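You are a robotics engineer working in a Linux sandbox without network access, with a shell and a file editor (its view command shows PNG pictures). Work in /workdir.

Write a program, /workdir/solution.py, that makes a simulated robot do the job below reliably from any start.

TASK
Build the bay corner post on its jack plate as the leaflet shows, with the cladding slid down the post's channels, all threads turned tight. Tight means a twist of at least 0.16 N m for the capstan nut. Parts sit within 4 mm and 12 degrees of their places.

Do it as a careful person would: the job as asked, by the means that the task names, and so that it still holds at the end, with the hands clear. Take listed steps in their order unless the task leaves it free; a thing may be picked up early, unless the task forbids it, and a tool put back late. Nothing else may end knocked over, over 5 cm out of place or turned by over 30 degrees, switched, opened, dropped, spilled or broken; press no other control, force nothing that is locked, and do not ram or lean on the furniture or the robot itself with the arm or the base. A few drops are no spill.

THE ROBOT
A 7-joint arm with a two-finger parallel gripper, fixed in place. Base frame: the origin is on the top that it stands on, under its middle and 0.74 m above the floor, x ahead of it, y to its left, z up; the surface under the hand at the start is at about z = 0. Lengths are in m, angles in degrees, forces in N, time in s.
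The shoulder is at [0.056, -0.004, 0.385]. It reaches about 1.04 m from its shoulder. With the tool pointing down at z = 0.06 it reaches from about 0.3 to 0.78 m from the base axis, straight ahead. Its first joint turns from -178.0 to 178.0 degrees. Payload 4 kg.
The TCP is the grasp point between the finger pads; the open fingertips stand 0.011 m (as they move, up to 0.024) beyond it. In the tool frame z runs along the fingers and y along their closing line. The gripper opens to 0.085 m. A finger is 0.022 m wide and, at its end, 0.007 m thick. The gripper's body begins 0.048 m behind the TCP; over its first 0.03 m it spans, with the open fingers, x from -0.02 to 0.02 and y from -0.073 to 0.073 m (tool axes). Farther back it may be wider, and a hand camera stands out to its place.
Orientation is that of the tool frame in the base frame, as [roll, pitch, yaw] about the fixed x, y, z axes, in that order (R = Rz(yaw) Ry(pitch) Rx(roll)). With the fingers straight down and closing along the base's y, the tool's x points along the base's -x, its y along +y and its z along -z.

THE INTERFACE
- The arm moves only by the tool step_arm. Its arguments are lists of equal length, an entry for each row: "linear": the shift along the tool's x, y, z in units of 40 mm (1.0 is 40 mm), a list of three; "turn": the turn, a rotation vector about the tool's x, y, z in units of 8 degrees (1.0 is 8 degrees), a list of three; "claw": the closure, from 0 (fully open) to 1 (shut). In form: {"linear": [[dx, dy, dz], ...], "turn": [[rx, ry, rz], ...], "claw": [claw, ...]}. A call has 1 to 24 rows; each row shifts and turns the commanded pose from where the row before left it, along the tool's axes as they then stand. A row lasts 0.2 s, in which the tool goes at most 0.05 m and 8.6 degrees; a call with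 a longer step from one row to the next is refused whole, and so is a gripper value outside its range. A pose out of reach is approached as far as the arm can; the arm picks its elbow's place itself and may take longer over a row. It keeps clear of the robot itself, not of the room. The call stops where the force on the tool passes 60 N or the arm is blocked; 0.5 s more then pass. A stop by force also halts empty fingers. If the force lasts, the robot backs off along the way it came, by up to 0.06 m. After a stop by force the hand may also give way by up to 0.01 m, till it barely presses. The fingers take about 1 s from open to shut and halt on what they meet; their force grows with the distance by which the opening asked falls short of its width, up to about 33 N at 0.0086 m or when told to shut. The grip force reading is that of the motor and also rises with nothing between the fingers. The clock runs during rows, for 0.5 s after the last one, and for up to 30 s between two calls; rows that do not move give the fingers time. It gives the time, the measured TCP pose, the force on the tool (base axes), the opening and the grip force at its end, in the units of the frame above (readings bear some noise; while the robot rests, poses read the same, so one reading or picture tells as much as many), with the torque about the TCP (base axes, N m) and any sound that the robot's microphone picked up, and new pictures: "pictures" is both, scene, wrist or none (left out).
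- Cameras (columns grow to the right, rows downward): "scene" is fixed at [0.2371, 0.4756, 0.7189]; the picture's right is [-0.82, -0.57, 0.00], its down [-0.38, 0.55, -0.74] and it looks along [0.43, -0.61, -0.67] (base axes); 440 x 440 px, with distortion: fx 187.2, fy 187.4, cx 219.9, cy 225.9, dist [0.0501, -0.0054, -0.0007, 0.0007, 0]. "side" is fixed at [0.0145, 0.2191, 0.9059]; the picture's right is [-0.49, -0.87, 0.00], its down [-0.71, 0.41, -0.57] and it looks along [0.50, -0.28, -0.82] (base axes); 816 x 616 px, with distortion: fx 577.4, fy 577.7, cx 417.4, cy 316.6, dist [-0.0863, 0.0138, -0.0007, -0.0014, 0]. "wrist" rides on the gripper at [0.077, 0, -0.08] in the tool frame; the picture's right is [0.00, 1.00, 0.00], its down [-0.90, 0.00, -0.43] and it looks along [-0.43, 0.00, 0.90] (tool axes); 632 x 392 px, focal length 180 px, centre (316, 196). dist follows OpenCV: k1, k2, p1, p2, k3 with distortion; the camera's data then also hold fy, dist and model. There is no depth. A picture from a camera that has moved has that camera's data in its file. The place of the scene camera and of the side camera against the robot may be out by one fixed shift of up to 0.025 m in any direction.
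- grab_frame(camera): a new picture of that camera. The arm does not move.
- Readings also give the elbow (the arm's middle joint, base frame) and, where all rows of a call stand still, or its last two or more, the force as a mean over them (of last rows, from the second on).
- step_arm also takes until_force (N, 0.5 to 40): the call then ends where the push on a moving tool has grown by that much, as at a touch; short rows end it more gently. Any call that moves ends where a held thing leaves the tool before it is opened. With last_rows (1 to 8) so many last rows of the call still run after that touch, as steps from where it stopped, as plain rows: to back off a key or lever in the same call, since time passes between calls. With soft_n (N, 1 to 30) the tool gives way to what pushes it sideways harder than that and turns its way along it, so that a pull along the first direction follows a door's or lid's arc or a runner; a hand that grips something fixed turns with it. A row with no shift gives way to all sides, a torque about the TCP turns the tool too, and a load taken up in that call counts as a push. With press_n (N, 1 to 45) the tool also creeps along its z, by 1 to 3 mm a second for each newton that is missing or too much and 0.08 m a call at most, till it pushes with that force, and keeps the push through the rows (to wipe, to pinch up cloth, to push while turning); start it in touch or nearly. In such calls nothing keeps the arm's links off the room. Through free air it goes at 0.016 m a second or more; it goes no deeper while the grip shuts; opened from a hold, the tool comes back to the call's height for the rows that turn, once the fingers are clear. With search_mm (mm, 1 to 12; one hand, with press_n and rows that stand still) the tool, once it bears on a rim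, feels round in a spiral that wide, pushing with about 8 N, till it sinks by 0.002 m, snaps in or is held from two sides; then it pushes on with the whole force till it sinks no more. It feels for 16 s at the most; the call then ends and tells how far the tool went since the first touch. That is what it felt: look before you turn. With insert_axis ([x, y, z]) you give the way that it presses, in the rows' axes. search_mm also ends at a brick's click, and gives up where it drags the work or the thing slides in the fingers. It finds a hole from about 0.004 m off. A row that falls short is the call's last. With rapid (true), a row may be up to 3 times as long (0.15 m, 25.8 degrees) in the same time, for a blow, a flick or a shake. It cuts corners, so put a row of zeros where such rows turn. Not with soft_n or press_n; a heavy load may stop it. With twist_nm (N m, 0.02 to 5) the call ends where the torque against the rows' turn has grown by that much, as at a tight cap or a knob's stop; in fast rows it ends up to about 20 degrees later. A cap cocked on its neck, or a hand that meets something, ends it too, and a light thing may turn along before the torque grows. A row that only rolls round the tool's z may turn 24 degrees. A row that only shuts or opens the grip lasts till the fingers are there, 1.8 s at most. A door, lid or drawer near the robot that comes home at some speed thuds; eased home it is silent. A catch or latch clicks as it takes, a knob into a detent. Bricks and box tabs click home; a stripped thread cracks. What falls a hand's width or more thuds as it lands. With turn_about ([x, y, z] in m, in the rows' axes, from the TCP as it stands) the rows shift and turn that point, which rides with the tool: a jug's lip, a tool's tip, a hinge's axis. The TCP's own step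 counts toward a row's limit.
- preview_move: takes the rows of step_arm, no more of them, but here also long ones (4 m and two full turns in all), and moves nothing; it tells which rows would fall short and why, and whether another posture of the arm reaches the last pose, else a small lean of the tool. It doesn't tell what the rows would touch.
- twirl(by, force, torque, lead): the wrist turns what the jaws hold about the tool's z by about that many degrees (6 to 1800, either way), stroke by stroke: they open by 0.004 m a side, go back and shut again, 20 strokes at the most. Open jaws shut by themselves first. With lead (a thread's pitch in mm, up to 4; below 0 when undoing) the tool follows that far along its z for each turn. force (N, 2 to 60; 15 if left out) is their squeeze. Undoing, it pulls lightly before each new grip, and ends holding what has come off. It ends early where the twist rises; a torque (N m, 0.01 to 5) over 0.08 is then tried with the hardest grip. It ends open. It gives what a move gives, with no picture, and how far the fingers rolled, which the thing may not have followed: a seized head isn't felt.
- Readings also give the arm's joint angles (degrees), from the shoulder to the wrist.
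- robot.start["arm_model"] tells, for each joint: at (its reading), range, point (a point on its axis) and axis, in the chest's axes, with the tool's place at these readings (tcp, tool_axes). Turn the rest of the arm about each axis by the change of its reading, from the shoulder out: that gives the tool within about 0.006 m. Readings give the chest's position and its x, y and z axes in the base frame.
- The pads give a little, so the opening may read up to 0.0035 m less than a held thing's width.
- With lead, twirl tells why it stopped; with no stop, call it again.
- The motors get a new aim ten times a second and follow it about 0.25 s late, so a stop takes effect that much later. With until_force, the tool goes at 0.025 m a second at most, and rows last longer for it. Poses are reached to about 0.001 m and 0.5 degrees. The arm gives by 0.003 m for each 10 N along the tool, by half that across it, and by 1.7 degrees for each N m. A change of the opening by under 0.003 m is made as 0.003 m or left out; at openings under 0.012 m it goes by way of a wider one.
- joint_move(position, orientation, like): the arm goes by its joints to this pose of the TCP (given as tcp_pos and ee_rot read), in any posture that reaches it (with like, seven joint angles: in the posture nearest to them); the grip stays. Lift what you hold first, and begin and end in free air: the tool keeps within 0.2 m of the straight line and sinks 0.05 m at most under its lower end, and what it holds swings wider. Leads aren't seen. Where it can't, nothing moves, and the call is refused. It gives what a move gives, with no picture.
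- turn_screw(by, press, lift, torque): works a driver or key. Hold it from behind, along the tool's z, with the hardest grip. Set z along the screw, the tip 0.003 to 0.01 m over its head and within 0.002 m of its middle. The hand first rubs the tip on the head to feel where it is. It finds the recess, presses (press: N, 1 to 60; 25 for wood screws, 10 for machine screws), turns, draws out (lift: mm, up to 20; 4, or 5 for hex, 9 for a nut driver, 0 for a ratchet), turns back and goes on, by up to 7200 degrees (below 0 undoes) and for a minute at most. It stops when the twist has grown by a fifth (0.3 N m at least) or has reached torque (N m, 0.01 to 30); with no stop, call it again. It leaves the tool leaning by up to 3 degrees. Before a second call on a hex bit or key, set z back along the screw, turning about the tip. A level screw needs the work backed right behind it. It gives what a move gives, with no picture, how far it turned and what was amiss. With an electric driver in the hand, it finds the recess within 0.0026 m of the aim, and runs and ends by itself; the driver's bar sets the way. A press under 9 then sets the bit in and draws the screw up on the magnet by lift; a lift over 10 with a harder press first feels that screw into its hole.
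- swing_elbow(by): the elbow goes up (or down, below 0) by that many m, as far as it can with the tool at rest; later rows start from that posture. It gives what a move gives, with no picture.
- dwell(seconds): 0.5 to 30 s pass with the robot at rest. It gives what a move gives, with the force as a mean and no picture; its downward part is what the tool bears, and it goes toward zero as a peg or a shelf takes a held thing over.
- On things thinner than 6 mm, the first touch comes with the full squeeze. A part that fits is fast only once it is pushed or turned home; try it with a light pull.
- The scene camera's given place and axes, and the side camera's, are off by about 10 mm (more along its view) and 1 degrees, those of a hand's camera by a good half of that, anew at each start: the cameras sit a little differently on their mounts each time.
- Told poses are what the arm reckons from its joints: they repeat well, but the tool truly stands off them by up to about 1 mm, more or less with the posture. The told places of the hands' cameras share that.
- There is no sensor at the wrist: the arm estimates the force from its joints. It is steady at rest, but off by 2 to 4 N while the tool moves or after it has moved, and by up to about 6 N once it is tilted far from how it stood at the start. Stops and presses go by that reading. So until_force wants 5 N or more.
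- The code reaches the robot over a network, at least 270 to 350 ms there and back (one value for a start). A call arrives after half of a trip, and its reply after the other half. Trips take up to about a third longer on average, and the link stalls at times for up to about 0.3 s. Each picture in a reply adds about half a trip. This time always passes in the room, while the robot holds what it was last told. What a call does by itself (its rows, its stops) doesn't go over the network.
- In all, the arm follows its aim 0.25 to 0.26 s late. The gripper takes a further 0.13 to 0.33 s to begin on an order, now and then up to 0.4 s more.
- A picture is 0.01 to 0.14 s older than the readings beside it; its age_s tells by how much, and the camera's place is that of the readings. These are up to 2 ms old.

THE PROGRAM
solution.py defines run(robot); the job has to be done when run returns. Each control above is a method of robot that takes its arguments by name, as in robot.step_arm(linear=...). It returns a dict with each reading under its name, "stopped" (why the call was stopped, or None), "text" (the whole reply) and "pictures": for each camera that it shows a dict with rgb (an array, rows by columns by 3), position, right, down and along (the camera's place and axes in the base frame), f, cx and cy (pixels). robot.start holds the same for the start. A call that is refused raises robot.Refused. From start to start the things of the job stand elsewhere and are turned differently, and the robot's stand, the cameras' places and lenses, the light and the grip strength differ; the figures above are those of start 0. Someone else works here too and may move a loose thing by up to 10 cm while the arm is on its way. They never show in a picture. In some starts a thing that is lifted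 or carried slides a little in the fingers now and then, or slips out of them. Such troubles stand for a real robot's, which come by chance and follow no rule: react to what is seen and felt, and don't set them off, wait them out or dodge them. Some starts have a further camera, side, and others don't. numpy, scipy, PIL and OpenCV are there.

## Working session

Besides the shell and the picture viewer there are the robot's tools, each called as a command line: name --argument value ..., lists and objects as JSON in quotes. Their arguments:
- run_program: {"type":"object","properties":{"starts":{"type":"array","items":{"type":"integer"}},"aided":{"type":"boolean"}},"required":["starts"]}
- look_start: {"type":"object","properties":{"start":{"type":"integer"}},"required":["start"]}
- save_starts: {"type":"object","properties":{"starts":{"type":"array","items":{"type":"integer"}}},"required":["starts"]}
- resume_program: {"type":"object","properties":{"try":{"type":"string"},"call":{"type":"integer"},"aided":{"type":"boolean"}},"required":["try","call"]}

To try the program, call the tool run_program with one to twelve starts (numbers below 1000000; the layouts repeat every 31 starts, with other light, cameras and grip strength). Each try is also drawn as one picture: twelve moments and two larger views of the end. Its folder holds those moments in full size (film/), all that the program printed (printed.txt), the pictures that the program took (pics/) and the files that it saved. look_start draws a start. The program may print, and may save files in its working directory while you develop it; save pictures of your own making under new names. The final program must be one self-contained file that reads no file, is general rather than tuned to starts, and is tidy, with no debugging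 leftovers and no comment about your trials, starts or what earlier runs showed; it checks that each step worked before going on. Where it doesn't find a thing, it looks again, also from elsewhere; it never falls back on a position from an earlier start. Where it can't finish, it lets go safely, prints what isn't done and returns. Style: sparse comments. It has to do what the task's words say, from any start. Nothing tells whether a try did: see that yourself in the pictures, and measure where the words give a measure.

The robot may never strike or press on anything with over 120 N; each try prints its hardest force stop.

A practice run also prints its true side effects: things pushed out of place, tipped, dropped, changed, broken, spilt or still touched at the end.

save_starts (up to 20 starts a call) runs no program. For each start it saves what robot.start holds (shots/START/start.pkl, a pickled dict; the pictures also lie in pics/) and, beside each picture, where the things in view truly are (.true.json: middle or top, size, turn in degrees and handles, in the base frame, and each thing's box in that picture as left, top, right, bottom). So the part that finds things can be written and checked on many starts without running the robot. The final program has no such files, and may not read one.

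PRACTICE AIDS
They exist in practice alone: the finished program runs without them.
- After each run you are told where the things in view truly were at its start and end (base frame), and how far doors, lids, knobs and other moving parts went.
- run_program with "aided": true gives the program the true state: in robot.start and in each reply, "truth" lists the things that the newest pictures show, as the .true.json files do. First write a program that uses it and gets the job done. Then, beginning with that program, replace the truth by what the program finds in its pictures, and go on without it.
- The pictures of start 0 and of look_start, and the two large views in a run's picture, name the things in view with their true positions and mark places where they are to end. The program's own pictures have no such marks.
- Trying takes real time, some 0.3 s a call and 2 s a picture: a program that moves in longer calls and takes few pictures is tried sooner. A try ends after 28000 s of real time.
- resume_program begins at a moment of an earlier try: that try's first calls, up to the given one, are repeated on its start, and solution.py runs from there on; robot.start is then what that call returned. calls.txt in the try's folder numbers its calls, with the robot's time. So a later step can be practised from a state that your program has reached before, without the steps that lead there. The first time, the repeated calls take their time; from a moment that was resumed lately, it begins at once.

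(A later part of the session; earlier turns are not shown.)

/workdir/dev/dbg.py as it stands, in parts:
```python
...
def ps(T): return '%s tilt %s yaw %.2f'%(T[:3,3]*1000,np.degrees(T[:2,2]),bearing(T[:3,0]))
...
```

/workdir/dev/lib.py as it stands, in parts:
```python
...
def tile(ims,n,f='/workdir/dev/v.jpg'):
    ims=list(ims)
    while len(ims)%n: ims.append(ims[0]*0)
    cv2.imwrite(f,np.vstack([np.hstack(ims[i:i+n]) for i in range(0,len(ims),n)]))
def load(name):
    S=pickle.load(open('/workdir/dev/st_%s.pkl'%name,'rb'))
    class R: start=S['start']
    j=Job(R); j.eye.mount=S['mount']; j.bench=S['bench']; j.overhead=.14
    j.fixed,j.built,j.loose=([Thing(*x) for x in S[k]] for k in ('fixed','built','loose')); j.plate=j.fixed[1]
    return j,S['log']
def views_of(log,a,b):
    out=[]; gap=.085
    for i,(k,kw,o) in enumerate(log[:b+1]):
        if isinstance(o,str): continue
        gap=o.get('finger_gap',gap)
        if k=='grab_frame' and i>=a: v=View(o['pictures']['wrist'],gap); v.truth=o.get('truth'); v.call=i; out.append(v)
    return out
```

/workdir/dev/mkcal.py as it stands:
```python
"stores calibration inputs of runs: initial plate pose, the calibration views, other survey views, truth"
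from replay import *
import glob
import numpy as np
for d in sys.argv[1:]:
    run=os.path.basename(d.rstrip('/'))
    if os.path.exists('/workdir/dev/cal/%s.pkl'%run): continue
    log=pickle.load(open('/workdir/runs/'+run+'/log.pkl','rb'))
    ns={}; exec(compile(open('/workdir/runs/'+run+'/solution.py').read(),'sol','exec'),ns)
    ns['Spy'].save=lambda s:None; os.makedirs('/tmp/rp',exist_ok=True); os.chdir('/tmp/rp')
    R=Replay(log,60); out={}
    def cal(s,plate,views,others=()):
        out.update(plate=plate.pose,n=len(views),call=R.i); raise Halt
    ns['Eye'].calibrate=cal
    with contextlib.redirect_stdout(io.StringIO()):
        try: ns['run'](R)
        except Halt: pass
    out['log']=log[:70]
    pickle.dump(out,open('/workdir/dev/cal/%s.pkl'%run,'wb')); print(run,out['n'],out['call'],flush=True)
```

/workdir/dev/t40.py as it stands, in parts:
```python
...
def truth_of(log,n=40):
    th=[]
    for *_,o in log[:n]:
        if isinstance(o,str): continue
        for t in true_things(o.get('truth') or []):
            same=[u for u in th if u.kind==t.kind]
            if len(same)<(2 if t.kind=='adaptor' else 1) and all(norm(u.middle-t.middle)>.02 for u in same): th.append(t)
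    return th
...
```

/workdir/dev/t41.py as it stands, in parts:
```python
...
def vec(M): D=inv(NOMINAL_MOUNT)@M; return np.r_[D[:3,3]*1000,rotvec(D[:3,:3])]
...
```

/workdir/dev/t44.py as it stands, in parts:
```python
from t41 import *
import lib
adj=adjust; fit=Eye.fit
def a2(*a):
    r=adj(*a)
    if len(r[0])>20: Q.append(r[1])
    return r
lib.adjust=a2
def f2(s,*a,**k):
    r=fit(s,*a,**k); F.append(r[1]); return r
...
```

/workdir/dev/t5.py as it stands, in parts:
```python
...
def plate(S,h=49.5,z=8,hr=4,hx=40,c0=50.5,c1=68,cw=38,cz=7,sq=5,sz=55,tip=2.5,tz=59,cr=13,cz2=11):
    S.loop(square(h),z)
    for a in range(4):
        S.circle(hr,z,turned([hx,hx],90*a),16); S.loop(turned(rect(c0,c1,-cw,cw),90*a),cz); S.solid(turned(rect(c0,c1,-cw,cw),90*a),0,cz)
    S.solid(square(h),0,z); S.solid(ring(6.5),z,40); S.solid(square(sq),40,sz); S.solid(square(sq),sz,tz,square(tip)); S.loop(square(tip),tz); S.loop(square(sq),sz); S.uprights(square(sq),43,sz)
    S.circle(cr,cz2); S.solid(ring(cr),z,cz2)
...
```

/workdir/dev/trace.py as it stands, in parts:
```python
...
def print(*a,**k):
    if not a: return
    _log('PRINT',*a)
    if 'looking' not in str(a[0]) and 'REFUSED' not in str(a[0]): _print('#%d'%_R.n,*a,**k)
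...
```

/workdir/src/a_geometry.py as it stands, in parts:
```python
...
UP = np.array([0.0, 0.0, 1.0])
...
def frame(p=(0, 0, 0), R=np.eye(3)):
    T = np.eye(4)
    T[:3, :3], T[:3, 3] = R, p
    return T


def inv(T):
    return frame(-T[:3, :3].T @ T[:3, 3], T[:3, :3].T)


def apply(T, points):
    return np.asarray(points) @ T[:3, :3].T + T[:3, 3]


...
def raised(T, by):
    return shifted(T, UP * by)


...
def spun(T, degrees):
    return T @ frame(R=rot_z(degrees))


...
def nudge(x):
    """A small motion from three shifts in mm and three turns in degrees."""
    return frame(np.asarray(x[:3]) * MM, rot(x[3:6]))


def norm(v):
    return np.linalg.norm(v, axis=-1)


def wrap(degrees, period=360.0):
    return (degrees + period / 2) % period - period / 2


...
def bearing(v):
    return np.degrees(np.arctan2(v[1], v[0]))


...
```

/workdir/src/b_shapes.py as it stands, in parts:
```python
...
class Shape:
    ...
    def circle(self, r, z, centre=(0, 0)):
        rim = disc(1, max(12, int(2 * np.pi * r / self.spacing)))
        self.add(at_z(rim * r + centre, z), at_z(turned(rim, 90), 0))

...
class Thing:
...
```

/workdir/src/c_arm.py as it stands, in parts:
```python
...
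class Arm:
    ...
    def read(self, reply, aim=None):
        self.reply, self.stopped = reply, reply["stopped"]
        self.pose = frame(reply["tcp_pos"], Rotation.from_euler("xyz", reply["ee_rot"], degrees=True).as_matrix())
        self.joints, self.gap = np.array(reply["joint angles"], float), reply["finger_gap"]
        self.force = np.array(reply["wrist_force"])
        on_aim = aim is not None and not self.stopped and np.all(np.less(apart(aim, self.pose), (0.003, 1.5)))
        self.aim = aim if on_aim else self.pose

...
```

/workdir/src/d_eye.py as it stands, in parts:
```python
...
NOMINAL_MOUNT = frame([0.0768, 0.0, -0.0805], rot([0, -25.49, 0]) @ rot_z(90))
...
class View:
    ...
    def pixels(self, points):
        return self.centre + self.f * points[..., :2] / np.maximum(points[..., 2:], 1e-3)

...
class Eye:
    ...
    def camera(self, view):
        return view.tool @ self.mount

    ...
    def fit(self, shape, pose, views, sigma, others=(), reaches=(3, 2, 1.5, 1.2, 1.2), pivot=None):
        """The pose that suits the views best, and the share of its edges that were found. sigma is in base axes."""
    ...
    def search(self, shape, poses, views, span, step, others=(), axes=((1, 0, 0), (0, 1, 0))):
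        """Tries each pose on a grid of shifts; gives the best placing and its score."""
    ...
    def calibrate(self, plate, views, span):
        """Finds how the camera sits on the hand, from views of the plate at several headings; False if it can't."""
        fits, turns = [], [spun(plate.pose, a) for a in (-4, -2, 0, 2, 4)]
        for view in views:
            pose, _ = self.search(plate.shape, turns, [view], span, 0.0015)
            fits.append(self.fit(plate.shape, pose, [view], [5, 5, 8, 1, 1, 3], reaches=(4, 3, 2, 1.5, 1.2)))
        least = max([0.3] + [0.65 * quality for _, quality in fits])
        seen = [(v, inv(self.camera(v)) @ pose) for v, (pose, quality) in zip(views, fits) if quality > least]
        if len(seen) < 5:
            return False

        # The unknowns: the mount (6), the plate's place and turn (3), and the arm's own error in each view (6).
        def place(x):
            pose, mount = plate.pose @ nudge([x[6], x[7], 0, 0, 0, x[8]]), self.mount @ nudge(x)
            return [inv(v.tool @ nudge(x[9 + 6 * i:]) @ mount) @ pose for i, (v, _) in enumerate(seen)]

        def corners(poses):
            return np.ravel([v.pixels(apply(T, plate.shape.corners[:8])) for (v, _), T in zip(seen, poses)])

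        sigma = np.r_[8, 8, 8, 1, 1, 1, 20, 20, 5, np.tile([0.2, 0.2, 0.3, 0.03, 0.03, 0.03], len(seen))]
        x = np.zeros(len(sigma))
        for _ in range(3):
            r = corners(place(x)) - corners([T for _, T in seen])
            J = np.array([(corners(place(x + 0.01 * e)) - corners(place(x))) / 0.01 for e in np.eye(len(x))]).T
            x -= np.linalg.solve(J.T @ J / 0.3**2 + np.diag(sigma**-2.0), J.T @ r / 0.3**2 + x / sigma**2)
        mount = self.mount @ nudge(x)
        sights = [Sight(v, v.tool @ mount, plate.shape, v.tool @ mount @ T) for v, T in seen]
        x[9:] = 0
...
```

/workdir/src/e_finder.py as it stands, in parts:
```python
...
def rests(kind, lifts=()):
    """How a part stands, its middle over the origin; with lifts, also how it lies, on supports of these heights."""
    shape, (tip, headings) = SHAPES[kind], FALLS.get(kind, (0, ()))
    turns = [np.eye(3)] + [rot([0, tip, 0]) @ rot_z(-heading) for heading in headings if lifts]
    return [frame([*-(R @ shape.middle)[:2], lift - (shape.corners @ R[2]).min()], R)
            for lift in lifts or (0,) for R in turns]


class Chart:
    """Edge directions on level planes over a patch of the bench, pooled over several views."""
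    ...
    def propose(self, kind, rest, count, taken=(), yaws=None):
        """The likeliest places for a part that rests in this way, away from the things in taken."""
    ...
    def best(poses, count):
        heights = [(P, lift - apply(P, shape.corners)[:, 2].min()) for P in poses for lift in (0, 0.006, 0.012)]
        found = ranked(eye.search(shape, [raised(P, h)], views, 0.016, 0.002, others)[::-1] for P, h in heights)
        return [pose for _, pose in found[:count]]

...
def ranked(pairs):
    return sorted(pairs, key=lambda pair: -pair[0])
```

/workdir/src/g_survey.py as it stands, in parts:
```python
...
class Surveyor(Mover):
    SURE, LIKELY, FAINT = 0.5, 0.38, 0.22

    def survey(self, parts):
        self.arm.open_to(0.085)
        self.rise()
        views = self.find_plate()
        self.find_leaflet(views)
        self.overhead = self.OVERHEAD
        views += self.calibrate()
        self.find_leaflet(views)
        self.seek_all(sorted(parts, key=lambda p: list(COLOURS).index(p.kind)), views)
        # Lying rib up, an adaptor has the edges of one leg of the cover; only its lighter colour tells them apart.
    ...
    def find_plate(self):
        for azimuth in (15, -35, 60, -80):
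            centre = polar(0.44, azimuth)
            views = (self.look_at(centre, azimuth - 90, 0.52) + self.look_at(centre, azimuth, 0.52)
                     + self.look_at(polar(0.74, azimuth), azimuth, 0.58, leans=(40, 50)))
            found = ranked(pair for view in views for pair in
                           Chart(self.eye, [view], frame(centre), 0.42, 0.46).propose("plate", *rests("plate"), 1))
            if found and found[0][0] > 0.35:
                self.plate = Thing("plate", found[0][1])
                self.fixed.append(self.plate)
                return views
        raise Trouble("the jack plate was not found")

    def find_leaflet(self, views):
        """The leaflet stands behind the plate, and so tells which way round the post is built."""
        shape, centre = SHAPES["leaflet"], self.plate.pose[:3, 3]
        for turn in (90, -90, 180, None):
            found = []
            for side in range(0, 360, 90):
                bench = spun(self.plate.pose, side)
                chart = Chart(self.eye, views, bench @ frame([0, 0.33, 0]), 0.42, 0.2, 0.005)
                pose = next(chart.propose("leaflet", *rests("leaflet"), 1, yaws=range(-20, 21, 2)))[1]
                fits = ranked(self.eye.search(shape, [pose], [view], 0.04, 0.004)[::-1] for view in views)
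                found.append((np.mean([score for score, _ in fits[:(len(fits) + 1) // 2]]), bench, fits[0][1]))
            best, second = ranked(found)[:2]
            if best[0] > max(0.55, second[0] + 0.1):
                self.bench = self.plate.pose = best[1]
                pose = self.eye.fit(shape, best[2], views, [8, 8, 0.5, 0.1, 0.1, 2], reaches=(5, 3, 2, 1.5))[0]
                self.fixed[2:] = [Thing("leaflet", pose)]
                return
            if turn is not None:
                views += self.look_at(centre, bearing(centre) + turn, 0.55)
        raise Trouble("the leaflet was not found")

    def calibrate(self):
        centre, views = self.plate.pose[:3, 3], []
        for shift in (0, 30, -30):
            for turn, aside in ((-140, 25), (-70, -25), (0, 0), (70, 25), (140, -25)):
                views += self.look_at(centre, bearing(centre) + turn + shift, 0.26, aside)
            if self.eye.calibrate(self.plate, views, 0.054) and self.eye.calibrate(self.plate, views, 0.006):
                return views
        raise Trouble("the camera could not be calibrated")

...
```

run_program --starts '[211,217,218,219,221,222,223,224,225,227,228,229]' --aided true

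```text
start 211: the program ran to its end; ended at 1371 s after 489 calls; force stops 0; side effects: none; picture: runs/026_start211/film.png
truly, at the start (base frame, m): thrust washer middle [0.661, -0.017, 0.004], turned 140.0 degrees; post foot middle [0.635, 0.198, 0.015], turned -9.0 degrees; corner post middle [0.751, 0.237, 0.055], turned 72.0 degrees; frame adaptor middle [0.339, -0.086, 0.055], turned 63.0 degrees; frame adaptor middle [0.578, -0.069, 0.055], turned 134.0 degrees; corner cover middle [0.678, 0.076, 0.055], turned 117.0 degrees; post head middle [0.285, -0.163, 0.02], turned 97.0 degrees; capstan nut middle [0.512, -0.232, 0.009], turned 17.0 degrees; jack plate middle [0.502, 0.064, 0.03], turned -135.0 degrees
truly, at the end (base frame, m): thrust washer middle [0.503, 0.064, 0.036], turned 113.0 degrees; post foot middle [0.502, 0.064, 0.055], turned -45.0 degrees; corner post middle [0.503, 0.065, 0.101], turned 135.0 degrees; frame adaptor middle [0.525, 0.042, 0.101], turned -45.0 degrees; frame adaptor middle [0.48, 0.042, 0.101], turned -135.0 degrees; corner cover middle [0.502, 0.073, 0.101], turned 45.0 degrees; post head middle [0.503, 0.065, 0.158], turned 135.0 degrees; capstan nut middle [0.502, 0.064, 0.023], turned 58.0 degrees; jack plate middle [0.502, 0.064, 0.03], turned -136.0 degrees; leaflet middle [0.833, -0.116, 0.133], turned -134.0 degrees
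#487 The post is built.

start 217: the program ran to its end; ended at 138 s after 40 calls; force stops 0; side effects: none; picture: runs/026_start217/film.png
truly, at the start (base frame, m): thrust washer middle [0.58, -0.137, 0.004], turned 87.0 degrees; post foot middle [0.387, 0.071, 0.015], turned -31.0 degrees; corner post middle [0.42, 0.185, 0.055], turned 130.0 degrees; frame adaptor middle [0.584, 0.059, 0.055], turned 53.0 degrees; frame adaptor middle [0.672, -0.426, 0.055], turned -35.0 degrees; corner cover middle [0.222, 0.182, 0.055], turned -127.0 degrees; post head middle [0.629, -0.285, 0.02], turned 28.0 degrees; capstan nut middle [0.381, -0.214, 0.009], turned 77.0 degrees; jack plate middle [0.502, -0.064, 0.03], turned -45.0 degrees
truly, at the end (base frame, m): thrust washer middle [0.58, -0.137, 0.004], turned 87.0 degrees; post foot middle [0.387, 0.071, 0.015], turned -31.0 degrees; corner post middle [0.42, 0.185, 0.055], turned 130.0 degrees; frame adaptor middle [0.584, 0.059, 0.055], turned 53.0 degrees; frame adaptor middle [0.672, -0.426, 0.055], turned -35.0 degrees; corner cover middle [0.222, 0.182, 0.055], turned -127.0 degrees; post head middle [0.629, -0.285, 0.02], turned 28.0 degrees; capstan nut middle [0.381, -0.214, 0.009], turned 77.0 degrees; jack plate middle [0.502, -0.064, 0.03], turned -45.0 degrees; leaflet middle [0.672, 0.235, 0.133], turned -48.0 degrees
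#38 Stopped: the camera could not be calibrated. Not fitted: nut, washer, foot, post, cover, adaptor, adaptor, head

start 218: the program ran to its end; ended at 1101 s after 413 calls; force stops 0; side effects: none; picture: runs/026_start218/film.png
truly, at the start (base frame, m): thrust washer middle [0.573, 0.363, 0.004], turned -162.0 degrees; post foot middle [0.39, 0.351, 0.015], turned -125.0 degrees; corner post middle [0.378, 0.087, 0.055], turned -164.0 degrees; frame adaptor middle [0.528, 0.255, 0.055], turned 134.0 degrees; frame adaptor middle [0.556, 0.636, 0.055], turned 39.0 degrees; corner cover middle [0.251, 0.118, 0.055], turned -177.0 degrees; post head middle [0.669, 0.324, 0.02], turned 176.0 degrees; capstan nut middle [0.517, 0.427, 0.009], turned 175.0 degrees; jack plate middle [0.417, 0.219, 0.03], turned 45.0 degrees
truly, at the end (base frame, m): thrust washer middle [0.417, 0.22, 0.036], turned -174.0 degrees; post foot middle [0.417, 0.22, 0.055], turned -136.0 degrees; corner post middle [0.417, 0.22, 0.101], turned -136.0 degrees; frame adaptor middle [0.44, 0.242, 0.101], turned 44.0 degrees; frame adaptor middle [0.394, 0.243, 0.101], turned 134.0 degrees; corner cover middle [0.416, 0.213, 0.101], turned -137.0 degrees; post head middle [0.416, 0.221, 0.158], turned -136.0 degrees; capstan nut middle [0.417, 0.219, 0.023], turned 168.0 degrees; jack plate middle [0.417, 0.219, 0.03], turned 44.0 degrees; leaflet middle [0.225, 0.503, 0.133], turned 48.0 degrees
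#411 The post is built.

start 219: the program ran to its end; ended at 889 s after 320 calls; force stops 0; side effects: none; picture: runs/026_start219/film.png
truly, at the start (base frame, m): thrust washer middle [0.602, -0.11, 0.004], turned 166.0 degrees; post foot middle [0.36, 0.061, 0.015], turned 45.0 degrees; corner post middle [0.438, 0.213, 0.055], turned 8.0 degrees; frame adaptor middle [0.548, 0.112, 0.055], turned 32.0 degrees; frame adaptor middle [0.471, -0.192, 0.055], turned 58.0 degrees; corner cover middle [0.332, 0.234, 0.055], turned 43.0 degrees; post head middle [0.697, -0.316, 0.02], turned 52.0 degrees; capstan nut middle [0.892, -0.166, 0.009], turned 91.0 degrees; leaflet middle [0.729, 0.151, 0.133], turned -42.0 degrees
truly, at the end (base frame, m): thrust washer middle [0.502, -0.064, 0.036], turned 166.0 degrees; post foot middle [0.502, -0.064, 0.055], turned -45.0 degrees; corner post middle [0.503, -0.064, 0.101], turned -45.0 degrees; frame adaptor middle [0.526, -0.087, 0.101], turned -45.0 degrees; frame adaptor middle [0.526, -0.042, 0.101], turned 45.0 degrees; corner cover middle [0.496, -0.064, 0.101], turned 135.0 degrees; post head middle [0.504, -0.064, 0.158], turned 45.0 degrees; capstan nut middle [0.502, -0.064, 0.023], turned 119.0 degrees; jack plate middle [0.502, -0.064, 0.03], turned -46.0 degrees; leaflet middle [0.729, 0.151, 0.133], turned -42.0 degrees
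#318 The post is built.

start 221: the program ran to its end; ended at 730 s after 252 calls; force stops 0; side effects: none; picture: runs/026_start221/film.png
truly, at the start (base frame, m): thrust washer middle [0.441, 0.23, 0.004], turned -21.0 degrees; post foot middle [0.616, -0.039, 0.015], turned 23.0 degrees; corner post middle [0.76, 0.23, 0.055], turned -127.0 degrees; frame adaptor middle [0.539, -0.133, 0.055], turned 76.0 degrees; frame adaptor middle [0.462, -0.039, 0.055], turned 3.0 degrees; corner cover middle [0.704, 0.133, 0.055], turned -43.0 degrees; post head middle [0.301, -0.043, 0.02], turned -175.0 degrees; capstan nut middle [0.587, 0.205, 0.009], turned -120.0 degrees; jack plate middle [0.537, 0.099, 0.03], turned -135.0 degrees; leaflet middle [0.795, -0.109, 0.133], turned -136.0 degrees
truly, at the end (base frame, m): thrust washer middle [0.538, 0.099, 0.036], turned -50.0 degrees; post foot middle [0.539, 0.099, 0.055], turned 45.0 degrees; corner post middle [0.539, 0.099, 0.101], turned -136.0 degrees; frame adaptor middle [0.516, 0.077, 0.101], turned -136.0 degrees; frame adaptor middle [0.562, 0.076, 0.101], turned -46.0 degrees; corner cover middle [0.54, 0.107, 0.101], turned 44.0 degrees; post head middle [0.539, 0.1, 0.158], turned -136.0 degrees; capstan nut middle [0.538, 0.099, 0.023], turned -149.0 degrees; jack plate middle [0.538, 0.099, 0.03], turned -135.0 degrees; leaflet middle [0.795, -0.109, 0.133], turned -136.0 degrees
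#250 The post is built.

start 222: the program ran to its end; ended at 1176 s after 435 calls; force stops 0; side effects: none; picture: runs/026_start222/film.png
truly, at the start (base frame, m): thrust washer middle [0.594, -0.141, 0.004], turned -136.0 degrees; post foot middle [0.391, -0.131, 0.015], turned 170.0 degrees; corner post middle [0.436, 0.217, 0.055], turned 74.0 degrees; frame adaptor middle [0.733, -0.072, 0.055], turned -87.0 degrees; frame adaptor middle [0.632, -0.2, 0.055], turned -94.0 degrees; corner cover middle [0.579, 0.033, 0.055], turned 81.0 degrees; post head middle [0.629, -0.388, 0.02], turned 38.0 degrees; capstan nut middle [0.814, -0.151, 0.009], turned -163.0 degrees; jack plate middle [0.502, -0.064, 0.03], turned -45.0 degrees
truly, at the end (base frame, m): thrust washer middle [0.503, -0.064, 0.036], turned -121.0 degrees; post foot middle [0.502, -0.064, 0.055], turned -136.0 degrees; corner post middle [0.503, -0.064, 0.101], turned -46.0 degrees; frame adaptor middle [0.525, -0.041, 0.101], turned 45.0 degrees; frame adaptor middle [0.525, -0.088, 0.101], turned -46.0 degrees; corner cover middle [0.495, -0.064, 0.101], turned 134.0 degrees; post head middle [0.503, -0.065, 0.158], turned 44.0 degrees; capstan nut middle [0.502, -0.064, 0.023], turned -171.0 degrees; jack plate middle [0.502, -0.064, 0.03], turned -46.0 degrees; leaflet middle [0.766, 0.113, 0.133], turned -45.0 degrees
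#433 The post is built.

start 223: the program ran to its end; ended at 679 s after 246 calls; force stops 0; side effects: none; picture: runs/026_start223/film.png
truly, at the start (base frame, m): thrust washer middle [0.607, 0.15, 0.004], turned -47.0 degrees; post foot middle [0.721, 0.486, 0.015], turned -129.0 degrees; corner post middle [0.694, 0.214, 0.055], turned -167.0 degrees; frame adaptor middle [0.489, 0.023, 0.055], turned 133.0 degrees; frame adaptor middle [0.485, -0.126, 0.055], turned -116.0 degrees; corner cover middle [0.84, 0.398, 0.055], turned -41.0 degrees; post head middle [0.38, 0.029, 0.02], turned -55.0 degrees; capstan nut middle [0.504, 0.122, 0.009], turned 108.0 degrees; leaflet middle [0.777, 0.029, 0.133], turned -134.0 degrees; jack plate middle [0.537, 0.24, 0.03], turned -135.0 degrees
truly, at the end (base frame, m): thrust washer middle [0.538, 0.241, 0.036], turned -7.0 degrees; post foot middle [0.537, 0.241, 0.055], turned -135.0 degrees; corner post middle [0.537, 0.242, 0.101], turned -135.0 degrees; frame adaptor middle [0.514, 0.219, 0.101], turned -135.0 degrees; frame adaptor middle [0.56, 0.219, 0.101], turned -45.0 degrees; corner cover middle [0.537, 0.249, 0.101], turned 45.0 degrees; post head middle [0.538, 0.242, 0.158], turned -45.0 degrees; capstan nut middle [0.537, 0.24, 0.023], turned 107.0 degrees; jack plate middle [0.537, 0.24, 0.03], turned -136.0 degrees; leaflet middle [0.777, 0.029, 0.133], turned -134.0 degrees
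#244 The post is built.

start 224: the program ran to its end; ended at 737 s after 244 calls; force stops 0; side effects: none; picture: runs/026_start224/film.png
truly, at the start (base frame, m): thrust washer middle [0.55, -0.129, 0.004], turned 33.0 degrees; post foot middle [0.651, 0.199, 0.015], turned 24.0 degrees; corner post middle [0.756, 0.381, 0.055], turned -98.0 degrees; frame adaptor middle [0.437, 0.046, 0.055], turned -43.0 degrees; frame adaptor middle [0.397, -0.174, 0.055], turned 16.0 degrees; corner cover middle [0.466, 0.257, 0.055], turned -39.0 degrees; post head middle [0.489, -0.054, 0.02], turned -152.0 degrees; capstan nut middle [0.748, 0.089, 0.009], turned -141.0 degrees; jack plate middle [0.537, 0.099, 0.03], turned -135.0 degrees
truly, at the end (base frame, m): thrust washer middle [0.537, 0.099, 0.036], turned 32.0 degrees; post foot middle [0.538, 0.099, 0.055], turned 45.0 degrees; corner post middle [0.539, 0.099, 0.101], turned -45.0 degrees; frame adaptor middle [0.516, 0.076, 0.101], turned -135.0 degrees; frame adaptor middle [0.562, 0.076, 0.101], turned -45.0 degrees; corner cover middle [0.539, 0.105, 0.101], turned 45.0 degrees; post head middle [0.539, 0.099, 0.158], turned -135.0 degrees; capstan nut middle [0.537, 0.099, 0.023], turned -142.0 degrees; jack plate middle [0.537, 0.099, 0.03], turned -136.0 degrees; leaflet middle [0.793, -0.097, 0.133], turned -134.0 degrees
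#242 The post is built.

start 225: the program ran to its end; ended at 1376 s after 638 calls; force stops 0; side effects: none; picture: runs/026_start225/film.png
truly, at the start (base frame, m): thrust washer middle [0.363, -0.115, 0.004], turned -14.0 degrees; post foot middle [0.483, 0.017, 0.015], turned 94.0 degrees; corner post middle [0.577, 0.306, 0.055], turned -75.0 degrees; frame adaptor middle [0.569, -0.058, 0.055], turned -101.0 degrees; frame adaptor middle [0.394, -0.04, 0.055], turned 170.0 degrees; corner cover middle [0.69, 0.467, 0.055], turned 143.0 degrees; post head middle [0.232, -0.196, 0.02], turned 145.0 degrees; capstan nut middle [0.396, 0.193, 0.009], turned -136.0 degrees; jack plate middle [0.537, 0.17, 0.03], turned -135.0 degrees; leaflet middle [0.757, -0.087, 0.133], turned -137.0 degrees
truly, at the end (base frame, m): thrust washer middle [0.538, 0.17, 0.036], turned 20.0 degrees; post foot middle [0.538, 0.17, 0.055], turned 136.0 degrees; corner post middle [0.538, 0.169, 0.101], turned -44.0 degrees; frame adaptor middle [0.56, 0.146, 0.101], turned -44.0 degrees; frame adaptor middle [0.516, 0.147, 0.101], turned -134.0 degrees; corner cover middle [0.537, 0.176, 0.101], turned 46.0 degrees; post head middle [0.538, 0.169, 0.158], turned -135.0 degrees; capstan nut middle [0.537, 0.17, 0.023], turned -135.0 degrees; jack plate middle [0.537, 0.17, 0.03], turned -136.0 degrees; leaflet middle [0.757, -0.087, 0.133], turned -137.0 degrees
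#636 The post is built.

start 227: the program ran to its end; ended at 758 s after 283 calls; force stops 0; side effects: none; picture: runs/026_start227/film.png
truly, at the start (base frame, m): thrust washer middle [0.622, -0.061, 0.004], turned -125.0 degrees; post foot middle [0.505, 0.163, 0.015], turned -141.0 degrees; corner post middle [0.307, 0.342, 0.055], turned -12.0 degrees; frame adaptor middle [0.648, 0.023, 0.055], turned -24.0 degrees; frame adaptor middle [0.533, 0.03, 0.055], turned -110.0 degrees; corner cover middle [0.336, 0.106, 0.055], turned -37.0 degrees; post head middle [0.746, -0.224, 0.02], turned -20.0 degrees; capstan nut middle [0.483, -0.073, 0.009], turned 62.0 degrees; jack plate middle [0.431, 0.007, 0.03], turned -45.0 degrees
truly, at the end (base frame, m): thrust washer middle [0.432, 0.007, 0.036], turned -158.0 degrees; post foot middle [0.431, 0.006, 0.055], turned -136.0 degrees; corner post middle [0.431, 0.005, 0.101], turned -45.0 degrees; frame adaptor middle [0.454, 0.028, 0.101], turned 45.0 degrees; frame adaptor middle [0.453, -0.018, 0.101], turned -45.0 degrees; corner cover middle [0.424, 0.005, 0.101], turned 135.0 degrees; post head middle [0.432, 0.005, 0.158], turned -45.0 degrees; capstan nut middle [0.431, 0.007, 0.023], turned 75.0 degrees; jack plate middle [0.431, 0.007, 0.03], turned -46.0 degrees; leaflet middle [0.707, 0.214, 0.133], turned -43.0 degrees
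#281 The post is built.

start 228: the program ran to its end; ended at 606 s after 213 calls; force stops 0; side effects: none; picture: runs/026_start228/film.png
truly, at the start (base frame, m): thrust washer middle [0.431, -0.069, 0.004], turned 155.0 degrees; post foot middle [0.693, 0.271, 0.015], turned -52.0 degrees; corner post middle [0.849, 0.242, 0.055], turned 20.0 degrees; frame adaptor middle [0.635, 0.016, 0.055], turned 31.0 degrees; frame adaptor middle [0.726, 0.053, 0.055], turned 112.0 degrees; corner cover middle [0.72, 0.149, 0.055], turned -130.0 degrees; post head middle [0.339, -0.007, 0.02], turned 5.0 degrees; capstan nut middle [0.446, 0.106, 0.009], turned -128.0 degrees; leaflet middle [0.779, -0.112, 0.133], turned -130.0 degrees
truly, at the end (base frame, m): thrust washer middle [0.573, 0.135, 0.036], turned -176.0 degrees; post foot middle [0.572, 0.135, 0.055], turned -46.0 degrees; corner post middle [0.572, 0.134, 0.101], turned 44.0 degrees; frame adaptor middle [0.55, 0.112, 0.101], turned -136.0 degrees; frame adaptor middle [0.594, 0.111, 0.101], turned -46.0 degrees; corner cover middle [0.572, 0.141, 0.101], turned 44.0 degrees; post head middle [0.572, 0.135, 0.158], turned 44.0 degrees; capstan nut middle [0.573, 0.135, 0.023], turned -127.0 degrees; jack plate middle [0.573, 0.135, 0.03], turned -136.0 degrees; leaflet middle [0.779, -0.112, 0.133], turned -130.0 degrees
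#211 The post is built.

start 229: the program ran to its end; ended at 705 s after 240 calls; force stops 0; side effects: none; picture: runs/026_start229/film.png
truly, at the start (base frame, m): thrust washer middle [0.7, 0.008, 0.004], turned 127.0 degrees; post foot middle [0.393, 0.348, 0.015], turned 48.0 degrees; corner post middle [0.057, 0.32, 0.055], turned -45.0 degrees; frame adaptor middle [0.517, 0.154, 0.055], turned -121.0 degrees; frame adaptor middle [0.708, 0.461, 0.055], turned -176.0 degrees; corner cover middle [0.16, 0.188, 0.055], turned -46.0 degrees; post head middle [0.719, 0.265, 0.02], turned -161.0 degrees; capstan nut middle [0.505, 0.265, 0.009], turned -175.0 degrees; leaflet middle [0.368, 0.537, 0.133], turned 2.0 degrees; jack plate middle [0.4, 0.21, 0.03], turned 0.0 degrees
truly, at the end (base frame, m): thrust washer middle [0.4, 0.21, 0.036], turned 156.0 degrees; post foot middle [0.4, 0.211, 0.055], turned 0.0 degrees; corner post middle [0.4, 0.211, 0.101], turned -180.0 degrees; frame adaptor middle [0.4, 0.244, 0.101], turned 90.0 degrees; frame adaptor middle [0.433, 0.212, 0.101], turned 0.0 degrees; corner cover middle [0.395, 0.206, 0.101], turned -180.0 degrees; post head middle [0.401, 0.212, 0.158], turned -180.0 degrees; capstan nut middle [0.4, 0.21, 0.023], turned -145.0 degrees; jack plate middle [0.4, 0.21, 0.03], turned -1.0 degrees; leaflet middle [0.368, 0.537, 0.133], turned 2.0 degrees
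#238 The post is built.
```

```bash
cd /workdir; cat runs/026_start217/dbg.txt | cut -c1-150; grep -E "PRINT|refind|find_on_stack|plan_shifting|insert .*False|REFUSED" runs/026_start225/dbg.txt | cut -c1-150; cd dev; python3 mkcal.py ../runs/026_start217; cat > t46.py <<'EOF'
from t41 import *
D=pickle.load(open('cal/026_start217.pkl','rb')); V=views_of(D['log'],0,D['call']); print(ps(D['plate']),len(V))
eye=Eye(); t=Thing('plate',D['plate']); ims=[]
for v in V[:4]:
    im=(255*(v.rgb[...,::-1]/255)**.8).astype(np.uint8).copy()
    for p in v.pixels(apply(inv(eye.camera(v))@t.pose,t.shape.points[::3])): cv2.circle(im,tuple(p.round().astype(int).tolist()),0,(0,0,255),-1)
    ims.append(im)
tile(ims,2)
EOF
python3 t46.py
```

```text
#8 find_leaflet 3 views [-112.98  246.53   -0.21] tilt [ 0.08 -0.01] yaw -3.76
#18 calibrate False [0. 0. 0.] tilt [ 0. -0.] yaw 0.00
#28 calibrate False [0. 0. 0.] tilt [ 0. -0.] yaw 0.00
#38 calibrate False [0. 0. 0.] tilt [ 0. -0.] yaw 0.00
PRINT Stopped: the camera could not be calibrated. Not fitted: nut, washer, foot, post, cover, adaptor, adaptor, head
PRINT the washer slipped out of the fingers; looking for it
#87 refind washer [326.14  65.14  -0.61] tilt [0. 0.] yaw 134.99
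#297 insert adaptor False [  1.71   0.29 178.96] tilt [ 0.07 -0.06] yaw 90.67
#387 insert adaptor False [  0.69   1.18 179.76] tilt [-0.23 -0.05] yaw 90.98
PRINT the adaptor slipped out of the fingers; looking for it
#429 refind adaptor [101.73  84.19  -0.19] tilt [0.06 0.  ] yaw 8.90
PRINT the head slipped out of the fingers; looking for it
#529 refind head [475.52  42.29  -0.17] tilt [-0.01  0.01] yaw -170.97
PRINT the head slipped out of the fingers; looking for it
#561 refind head [476.64  41.49  -0.09] tilt [-0.01  0.02] yaw -172.19
PRINT The post is built.
026_start217 5 18
[511.01 -64.12   0.  ] tilt [0. 0.] yaw -45.00 8
```

View /workdir/dev/v.jpg

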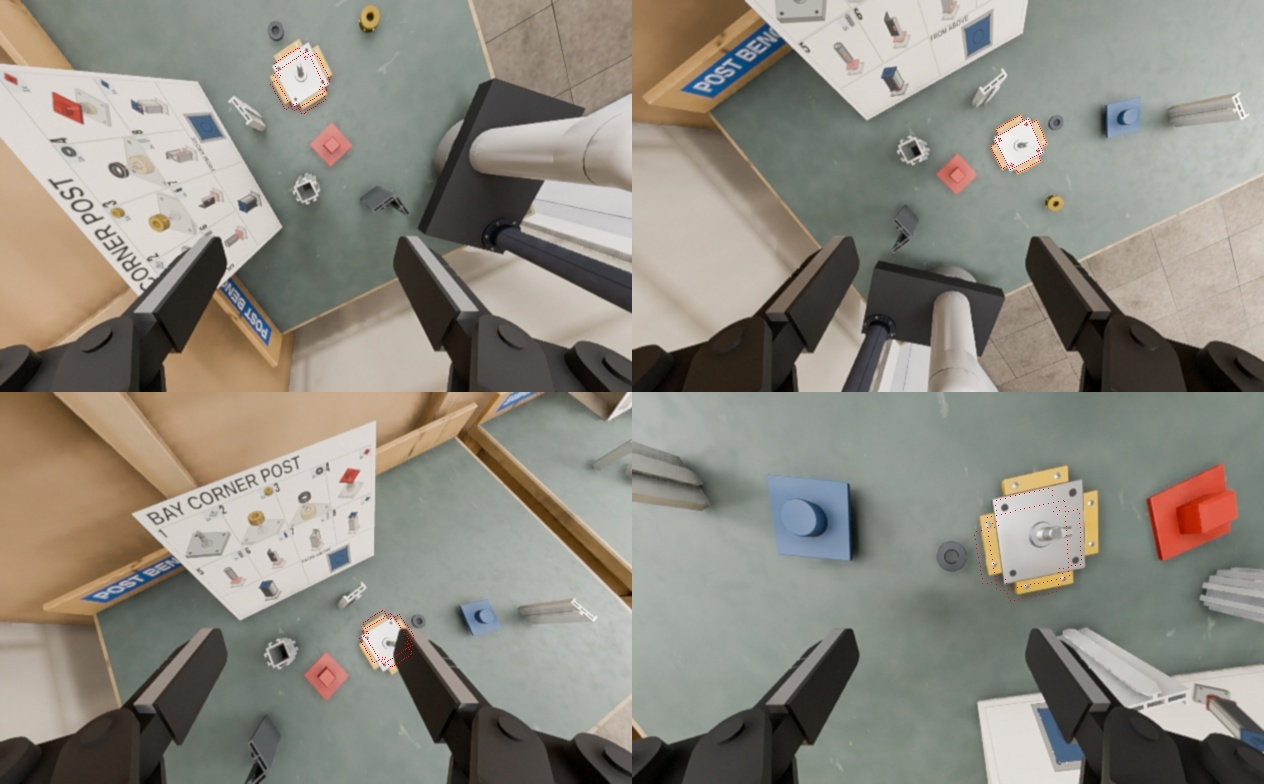

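```bash
cd /workdir; python3 - <<'EOF'
def sub(f,a,b):
    s=open(f).read(); assert s.count(a)==1,(f,a,s.count(a)); open(f,'w').write(s.replace(a,b))
sub('src/d_eye.py','''        fits, turns = [], [spun(plate.pose, a) for a in (-4, -2, 0, 2, 4)]
        for view in views:
            pose, _ = self.search(plate.shape, turns, [view], span, 0.0015)
''','''        heights = np.linspace(-0.5, 0.5, 9) * span
        fits, guesses = [], [raised(spun(plate.pose, turn), height) for turn in (-3, 0, 3) for height in heights]
        for view in views:
            pose, _ = self.search(plate.shape, guesses, [view], span, 0.002)
''')
sub('src/d_eye.py','np.r_[8, 8, 8, 1, 1, 1, 20, 20, 5,','np.r_[8, 8, 12, 1, 1, 1, 20, 20, 5,')
sub('src/g_survey.py','views, 0.054)','views, 0.06)')
EOF
cd dev; cat > t47.py <<'EOF'
"survey start under exaggerated mount errors"
from t41 import *
START=pickle.load(open('/workdir/shots/0/start.pkl','rb'))
class R: start=START
class J(Job):
    def look_at(s,*a,**k):
        s.n+=1
        return [s.V.pop(0)] if s.V and s.n<=len(s.slots) and s.slots[s.n-1] else []
rng=np.random.default_rng(int(sys.argv[1])+int(sys.argv[2]))
for f in sorted(glob.glob('cal/0*.pkl'))[int(sys.argv[1])::2]:
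    D=pickle.load(open(f,'rb')); c=D['call']; A=views_of(D['log'],0,c); t0=time.process_time()
    want=NOMINAL_MOUNT
    if 'ref' in D:
        e=np.r_[rng.normal(size=2)*8,rng.choice([-24,24]),rng.normal(size=3)*.7]; want=NOMINAL_MOUNT@nudge(e)
        for v in A: v.tool=v.tool@D['ref']@inv(want)
    else: D['th']=[(t.kind,t.pose) for t in truth_of(D['log'])]
    P=[p for k,p in D['th'] if k=='plate'][0]
    j=J(R); j.V=A[:-5]; j.slots=[1]*len(j.V); j.n=0
    try:
        views=j.find_plate(); init=norm((j.plate.pose-P)[:2,3])*1000; j.find_leaflet(views)
        yaw=wrap(bearing(j.bench[:3,0])-bearing(P[:3,0]))
        ok=j.eye.calibrate(j.plate,A[-5:],.06) and j.eye.calibrate(j.plate,A[-5:],.006)
        err=(vec(j.eye.mount)-vec(want))[:3].round(1)
        if not ok or abs(err).max()>1.3 or abs(yaw)>4 or 'ref' not in D: print(f[4:-4].ljust(13),ok,err,'init %.0f yaw %.0f'%(init,yaw),vec(want).round(1),'%.1fs'%(time.process_time()-t0))
    except Trouble as ex: print(f[4:-4],ex,vec(want).round(1))
EOF
export OMP_NUM_THREADS=1 OPENBLAS_NUM_THREADS=1; time (python3 t47.py 0 0 > a.txt 2>&1 & python3 t47.py 1 0 > b.txt 2>&1; wait); cat a.txt b.txt | sort
```

```text
016_start0 the leaflet was not found [  1.   -1.1 -24.    0.1  -0.4   0.3]
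016_start12 the leaflet was not found [  2.8   6.6 -24.   -0.9   0.6   0.3]
016_start13   False [-10.4  -7.6  24. ] init 14 yaw 0 [ 10.4   7.6 -24.   -0.5  -0.9  -0.4] 4.2s
016_start14 the jack plate was not found [ -4.3   4.6 -24.    0.3   0.2   0. ]
016_start15 the leaflet was not found [  0.3 -18.6  24.   -0.9  -0.5  -0.4]
016_start3 the leaflet was not found [-2.3 -6.3 24.  -0.2  0.  -0.2]
023_start14 the jack plate was not found [ -5.3   2.8 -24.    0.1  -0.5  -0.6]
023_start3 the leaflet was not found [ 16.3   5.2 -24.   -0.4  -1.2   0.1]
025_start200 the jack plate was not found [  2.9  -9.7 -24.   -0.    0.5  -0.9]
025_start202 the leaflet was not found [ 3.2  3.4 24.  -0.8 -0.5 -0.3]
025_start203 the leaflet was not found [-8.6  7.3 24.  -0.9 -0.2  0. ]
025_start204 the leaflet was not found [-9.4 13.9 24.  -0.3  0.2 -0.2]
025_start210 the leaflet was not found [  7.5   0.4 -24.    0.1  -0.4  -0.3]
026_start217  True [ 2.   3.4 25.7] init 9 yaw 0 [0. 0. 0. 0. 0. 0.] 4.8s
real	1m5.259s
user	2m8.218s
sys	0m0.479s
```

```bash
cd /workdir; python3 - <<'EOF'
def sub(f,a,b):
    s=open(f).read(); assert s.count(a)==1,(f,a,s.count(a)); open(f,'w').write(s.replace(a,b))
sub('src/g_survey.py','''            found = ranked(pair for view in views for pair in
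                           Chart(self.eye, [view], frame(centre), 0.42, 0.46).propose("plate", *rests("plate"), 1))
            if found and found[0][0] > 0.35:
                self.plate = Thing("plate", found[0][1])
''','''            charts = (Chart(self.eye, [v], frame(centre + UP * h), 0.42, 0.46) for v in views for h in self.DEPTHS[::2])
            found = ranked(next(chart.propose("plate", *rests("plate"), 1)) for chart in charts)
            if found and found[0][0] > 0.35:
                self.plate = Thing("plate", raised(found[0][1], -found[0][1][2, 3]))
''')
sub('src/g_survey.py','''                fits = ranked(self.eye.search(shape, [pose], [view], 0.04, 0.004)[::-1] for view in views)
''','''                poses = [raised(pose, h) for h in self.DEPTHS]
                fits = ranked(self.eye.search(shape, poses, [view], 0.048, 0.004)[::-1] for view in views)
''')
sub('src/g_survey.py','''                pose = self.eye.fit(shape, best[2], views,''','''                pose = raised(best[2], -best[2][2, 3])
                pose = self.eye.fit(shape, pose, views,''')
sub('src/g_survey.py','''    SURE, LIKELY, FAINT = 0.5, 0.38, 0.22
''','''    SURE, LIKELY, FAINT = 0.5, 0.38, 0.22
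    # Until the camera is calibrated, things may seem this much higher or lower than they are.
    DEPTHS = (-0.024, -0.012, 0, 0.012, 0.024)
''')
EOF
cd dev; python3 - <<'EOF'
s=open('t47.py').read()
s=s.replace("yaw=wrap(","L=[p for k,p in D['th'] if k=='leaflet'][0]; le=norm((j.fixed[2].pose-L)[:2,3])*1000\n        yaw=wrap(").replace("or 'ref' not in D:","or le>45 or init>30 or 'ref' not in D:").replace("'init %.0f yaw %.0f'%(init,yaw)","'init %.0f yaw %.0f leaflet %.0f'%(init,yaw,le)")
s=s.replace("except Trouble as ex: print(f[4:-4],ex,","except Trouble as ex: print(f[4:-4],ex,RK[-1],")
s=s.replace("rng=np","import lib\nRK=[]; rk=ranked\ndef r2(p):\n    r=rk(p)\n    if r and (len(r[0])==3 or len(r)==9): RK.append(np.array([x[0] for x in r[:3]]))\n    return r\nlib.ranked=r2\nrng=np")
open('t47.py','w').write(s)
EOF
export OMP_NUM_THREADS=1 OPENBLAS_NUM_THREADS=1; time (python3 t47.py 0 0 > a.txt 2>&1 & python3 t47.py 1 0 > b.txt 2>&1; wait); cat a.txt b.txt | sort
```

```text
016_start13   False [-10.4  -7.6  24. ] init 5 yaw 0 leaflet 8 [ 10.4   7.6 -24.   -0.5  -0.9  -0.4] 7.2s
023_start30   True [ 0.6  0.2 -0.6] init 39 yaw 0 leaflet 32 [ 11.9 -10.1 -24.    1.1   0.9   0.5] 7.4s
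024_start30   True [ 0.7  0.5 -0.6] init 33 yaw 0 leaflet 29 [  2.1  -2.5 -24.    1.4   1.3   0.9] 8.0s
026_start217  True [ 2.   3.4 25.7] init 9 yaw 0 leaflet 13 [0. 0. 0. 0. 0. 0.] 8.2s
real	2m7.711s
user	4m4.204s
sys	0m1.270s
```

```bash
cd /workdir; awk '{n=substr($1,2)+0} n>=168 && n<=262' runs/026_start225/dbg.txt | cut -c1-150 | head -48; echo ...; awk '{n=substr($1,2)+0} n>=429 && n<=505' runs/026_start225/dbg.txt | grep -E "lower|insert|look_back" | cut -c1-150
```

```text
#169 pick cover t 553 z 100.5 F [-1.3, -2.3, -0.5] gap 64.3 stop 
#173    grip cover [0.69 0.69 0.69 0.69 0.7 ] d [ 1.13  0.01 -3.2 ] [ 0.04  0.02 -0.15] ERR [-0.3  0.5 -1.1] tilt 0/0
#173 fit    post q0.86 s0.63 d [-0.13  0.   -0.09] [-0.01 -0.01 -0.02]
#175    grip cover [0.7 0.7 0.7 0.7 0.7] d [ 0.29  0.03 -0.33] [ 0.04 -0.08  0.13] ERR [-0.1  0.2 -0.2] tilt 0/0
#175 fit    post q0.83 s0.61 d [ 0.03 -0.12 -0.13] [-0.01 -0.01  0.06]
#182 lower   8 t 574 z 256.0 F [-0.2, -2.6, -0.5] gap 64.3 stop stopped in row 3: the force on part z 158.6
#183 lower   12 t 580 z 146.0 F [-2.9, -4.2, -0.9] gap 64.3 stop stopped in row 24: the force o part z 48.7
#183 insert cover True [ 1.43 -1.07 48.66] tilt [-0.07 -0.2 ] yaw -179.46
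#186 fit    cover q0.82 s0.73 d [ 0.38 -0.36  0.19] [-0.24 -0.25  0.01]
#186 look_back cover [ 1.39 -0.77 45.22] tilt [ 0.01 -0.35] yaw -179.54 ERR [ 1.   0.3 -0.8] tilt 0/0
#186 plan_seating adaptor lean 0 w 54 play 16 goal 0
#196 pick adaptor t 600 z 103.2 F [-0.9, -2.7, 0.2] gap 54.0 stop 
#199    grip adaptor [0.85 0.86 0.85 0.86 0.85] d [ 1.24 -0.11 -2.69] [0.03 0.14 0.11] ERR [ 0.1 -0.6 -0.7] tilt 0/0
#199 fit    post q0.80 s0.70 d [-0.07 -0.14  0.03] [-0.    0.    0.13]
#201    grip adaptor [0.84 0.84 0.84 0.84 0.84] d [ 0.13  0.01 -0.21] [-0.01 -0.06 -0.03] ERR [-0.5 -0.7  0. ] tilt 0/0
#201 fit    post q0.84 s0.67 d [0.05 0.26 0.03] [-0.    0.    0.06]
#205 lower   8 t 612 z 255.4 F [0.6, -3.8, 1.6] gap 54.0 stop stopped in row 3: the force on part z 154.9
#206 lower   12 t 614 z 255.0 F [1.5, -2.6, 1.6] gap 54.0 stop stopped in row 3: the force on part z 154.5
#208    grip adaptor [0.85 0.85 0.84 0.85 0.84] d [ 0.16  0.01 -0.17] [-0.01  0.08 -0.08] ERR [-0.  -0.2 -0.3] tilt 0/0
#208 fit    post q0.81 s0.67 d [ 0.01  0.11 -0.19] [ 0.   -0.    0.08]
#211    grip adaptor [0.84 0.84 0.84 0.84 0.83] d [ 0.   -0.02  0.01] [ 0.02  0.01 -0.01] ERR [ 0.1  0.  -0.5] tilt 0/0
#211 fit    post q0.83 s0.63 d [-0.16 -0.1   0.04] [-0.    0.   -0.16]
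#214 lower   8 t 627 z 149.0 F [-2.1, -1.9, 2.1] gap 54.0 stop stopped in row 24: the force o part z 48.4
#214 insert adaptor True [ 1.89  0.05 48.45] tilt [-0.1  -0.12] yaw 0.31
#217 fit    adaptor q0.90 s0.72 d [-0.1   0.07  0.57] [-0.2   0.09 -0.06]
#217 look_back adaptor [ 0.95  0.27 45.46] tilt [-0.2  -0.08] yaw 0.50 ERR [ 0.1 -0.3 -0.4] tilt 0/0
#217 plan_seating adaptor lean 0 w 54 play 16 goal 90
#232 pick adaptor t 651 z 103.9 F [-2.1, -4.6, -0.4] gap 54.0 stop 
#235    grip adaptor [0.83 0.84 0.83 0.84 0.83] d [ 1.4  -0.01 -2.97] [0.07 0.26 0.13] ERR [ 0.6 -0.1 -0.2] tilt 0/0
#235 fit    post q0.86 s0.68 d [0.23 0.31 0.03] [-0.   -0.   -0.26]
#238    grip adaptor [0.83 0.83 0.82 0.82 0.82] d [ 0.09  0.   -0.17] [-0.02 -0.06 -0.  ] ERR [ 1.3 -0.7 -0. ] tilt 0/0
#238 fit    post q0.89 s0.71 d [-0.03 -0.19 -0.09] [0.  0.  0.1]
#241 lower   8 t 663 z 259.7 F [-0.6, -2.8, 1.6] gap 54.0 stop stopped in row 3: the force on part z 158.9
#242 lower   12 t 665 z 259.8 F [-2.1, -3.4, 0.7] gap 54.0 stop stopped in row 3: the force on part z 158.9
#244    grip adaptor [0.83 0.83 0.83 0.82 0.83] d [ 0.06 -0.02 -0.08] [ 0.04 -0.02 -0.01] ERR [ 0.1 -0.4  0.2] tilt 0/0
#244 fit    post q0.88 s0.72 d [-0.14 -0.31 -0.05] [0.   0.   0.14]
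#248    grip adaptor [0.82 0.82 0.81 0.81 0.81] d [-0.05  0.01  0.08] [ 0.    0.01 -0.07] ERR [ 0.6 -0.1 -0.5] tilt 0/0
#248 fit    post q0.82 s0.72 d [-0.01  0.39  0.03] [-0.   -0.   -0.03]
#251 lower   8 t 675 z 259.4 F [-3.4, -3.6, 0.2] gap 54.0 stop stopped in row 3: the force on part z 158.5
#252 lower   12 t 676 z 259.5 F [-2.8, -3.9, -0.3] gap 54.0 stop stopped in row 3: the force on part z 158.5
#254    grip adaptor [0.83 0.83 0.83 0.83 0.83] d [ 0.04 -0.01 -0.08] [-0.02 -0.03  0.08] ERR [ 0.7 -0.1  0. ] tilt 0/0
#254 fit    post q0.87 s0.70 d [0.08 0.02 0.13] [-0.  -0.   0.5]
#257    grip adaptor [0.84 0.84 0.84 0.84 0.84] d [-0.04  0.    0.05] [ 0.02  0.03 -0.12] ERR [ 0.7 -0.4 -0.4] tilt 0/0
#257 fit    post q0.84 s0.71 d [ 0.05 -0.02 -0.08] [ 0.    0.   -0.16]
...
#445 lower   8 t 988 z 259.7 F [-0.4, -2.6, -0.3] gap 54.0 stop stopped in row 3: the force on part z 159.1
#446 lower   12 t 990 z 259.6 F [-0.6, -2.3, 0.0] gap 54.0 stop stopped in row 3: the force on part z 159.0
#456 lower   8 t 1001 z 255.3 F [-1.7, -3.6, -0.3] gap 54.0 stop stopped in row 4: the force on part z 154.7
#457 lower   12 t 1002 z 255.2 F [-2.0, -2.3, -0.8] gap 54.0 stop stopped in row 3: the force on part z 154.6
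#465 lower   8 t 1011 z 259.1 F [-2.0, -5.1, 0.2] gap 54.0 stop stopped in row 3: the force on part z 158.5
#466 lower   12 t 1013 z 259.1 F [-1.1, -4.5, -0.5] gap 54.0 stop stopped in row 3: the force on part z 158.5
#478 lower   8 t 1025 z 255.3 F [0.4, -2.0, 1.4] gap 54.0 stop stopped in row 3: the force on part z 155.0
#479 lower   12 t 1027 z 255.3 F [-0.7, -3.0, 1.2] gap 54.0 stop stopped in row 3: the force on part z 155.0
#489 lower   8 t 1038 z 259.2 F [-1.4, -2.4, 0.3] gap 54.0 stop stopped in row 3: the force on part z 158.9
#490 lower   12 t 1039 z 259.4 F [-1.3, -2.3, 1.1] gap 54.0 stop stopped in row 3: the force on part z 159.1
#498 lower   8 t 1052 z 149.1 F [-2.1, 0.5, -0.3] gap 54.0 stop stopped in row 24: the force o part z 48.3
#498 insert adaptor True [ 1.22  1.88 48.35] tilt [-0.07 -0.24] yaw 90.80
#501 look_back adaptor [ 1.05  2.23 45.68] tilt [ 0.19 -0.23] yaw 90.88 ERR [ 1.2 -0.4 -0.2] tilt 0/0
```

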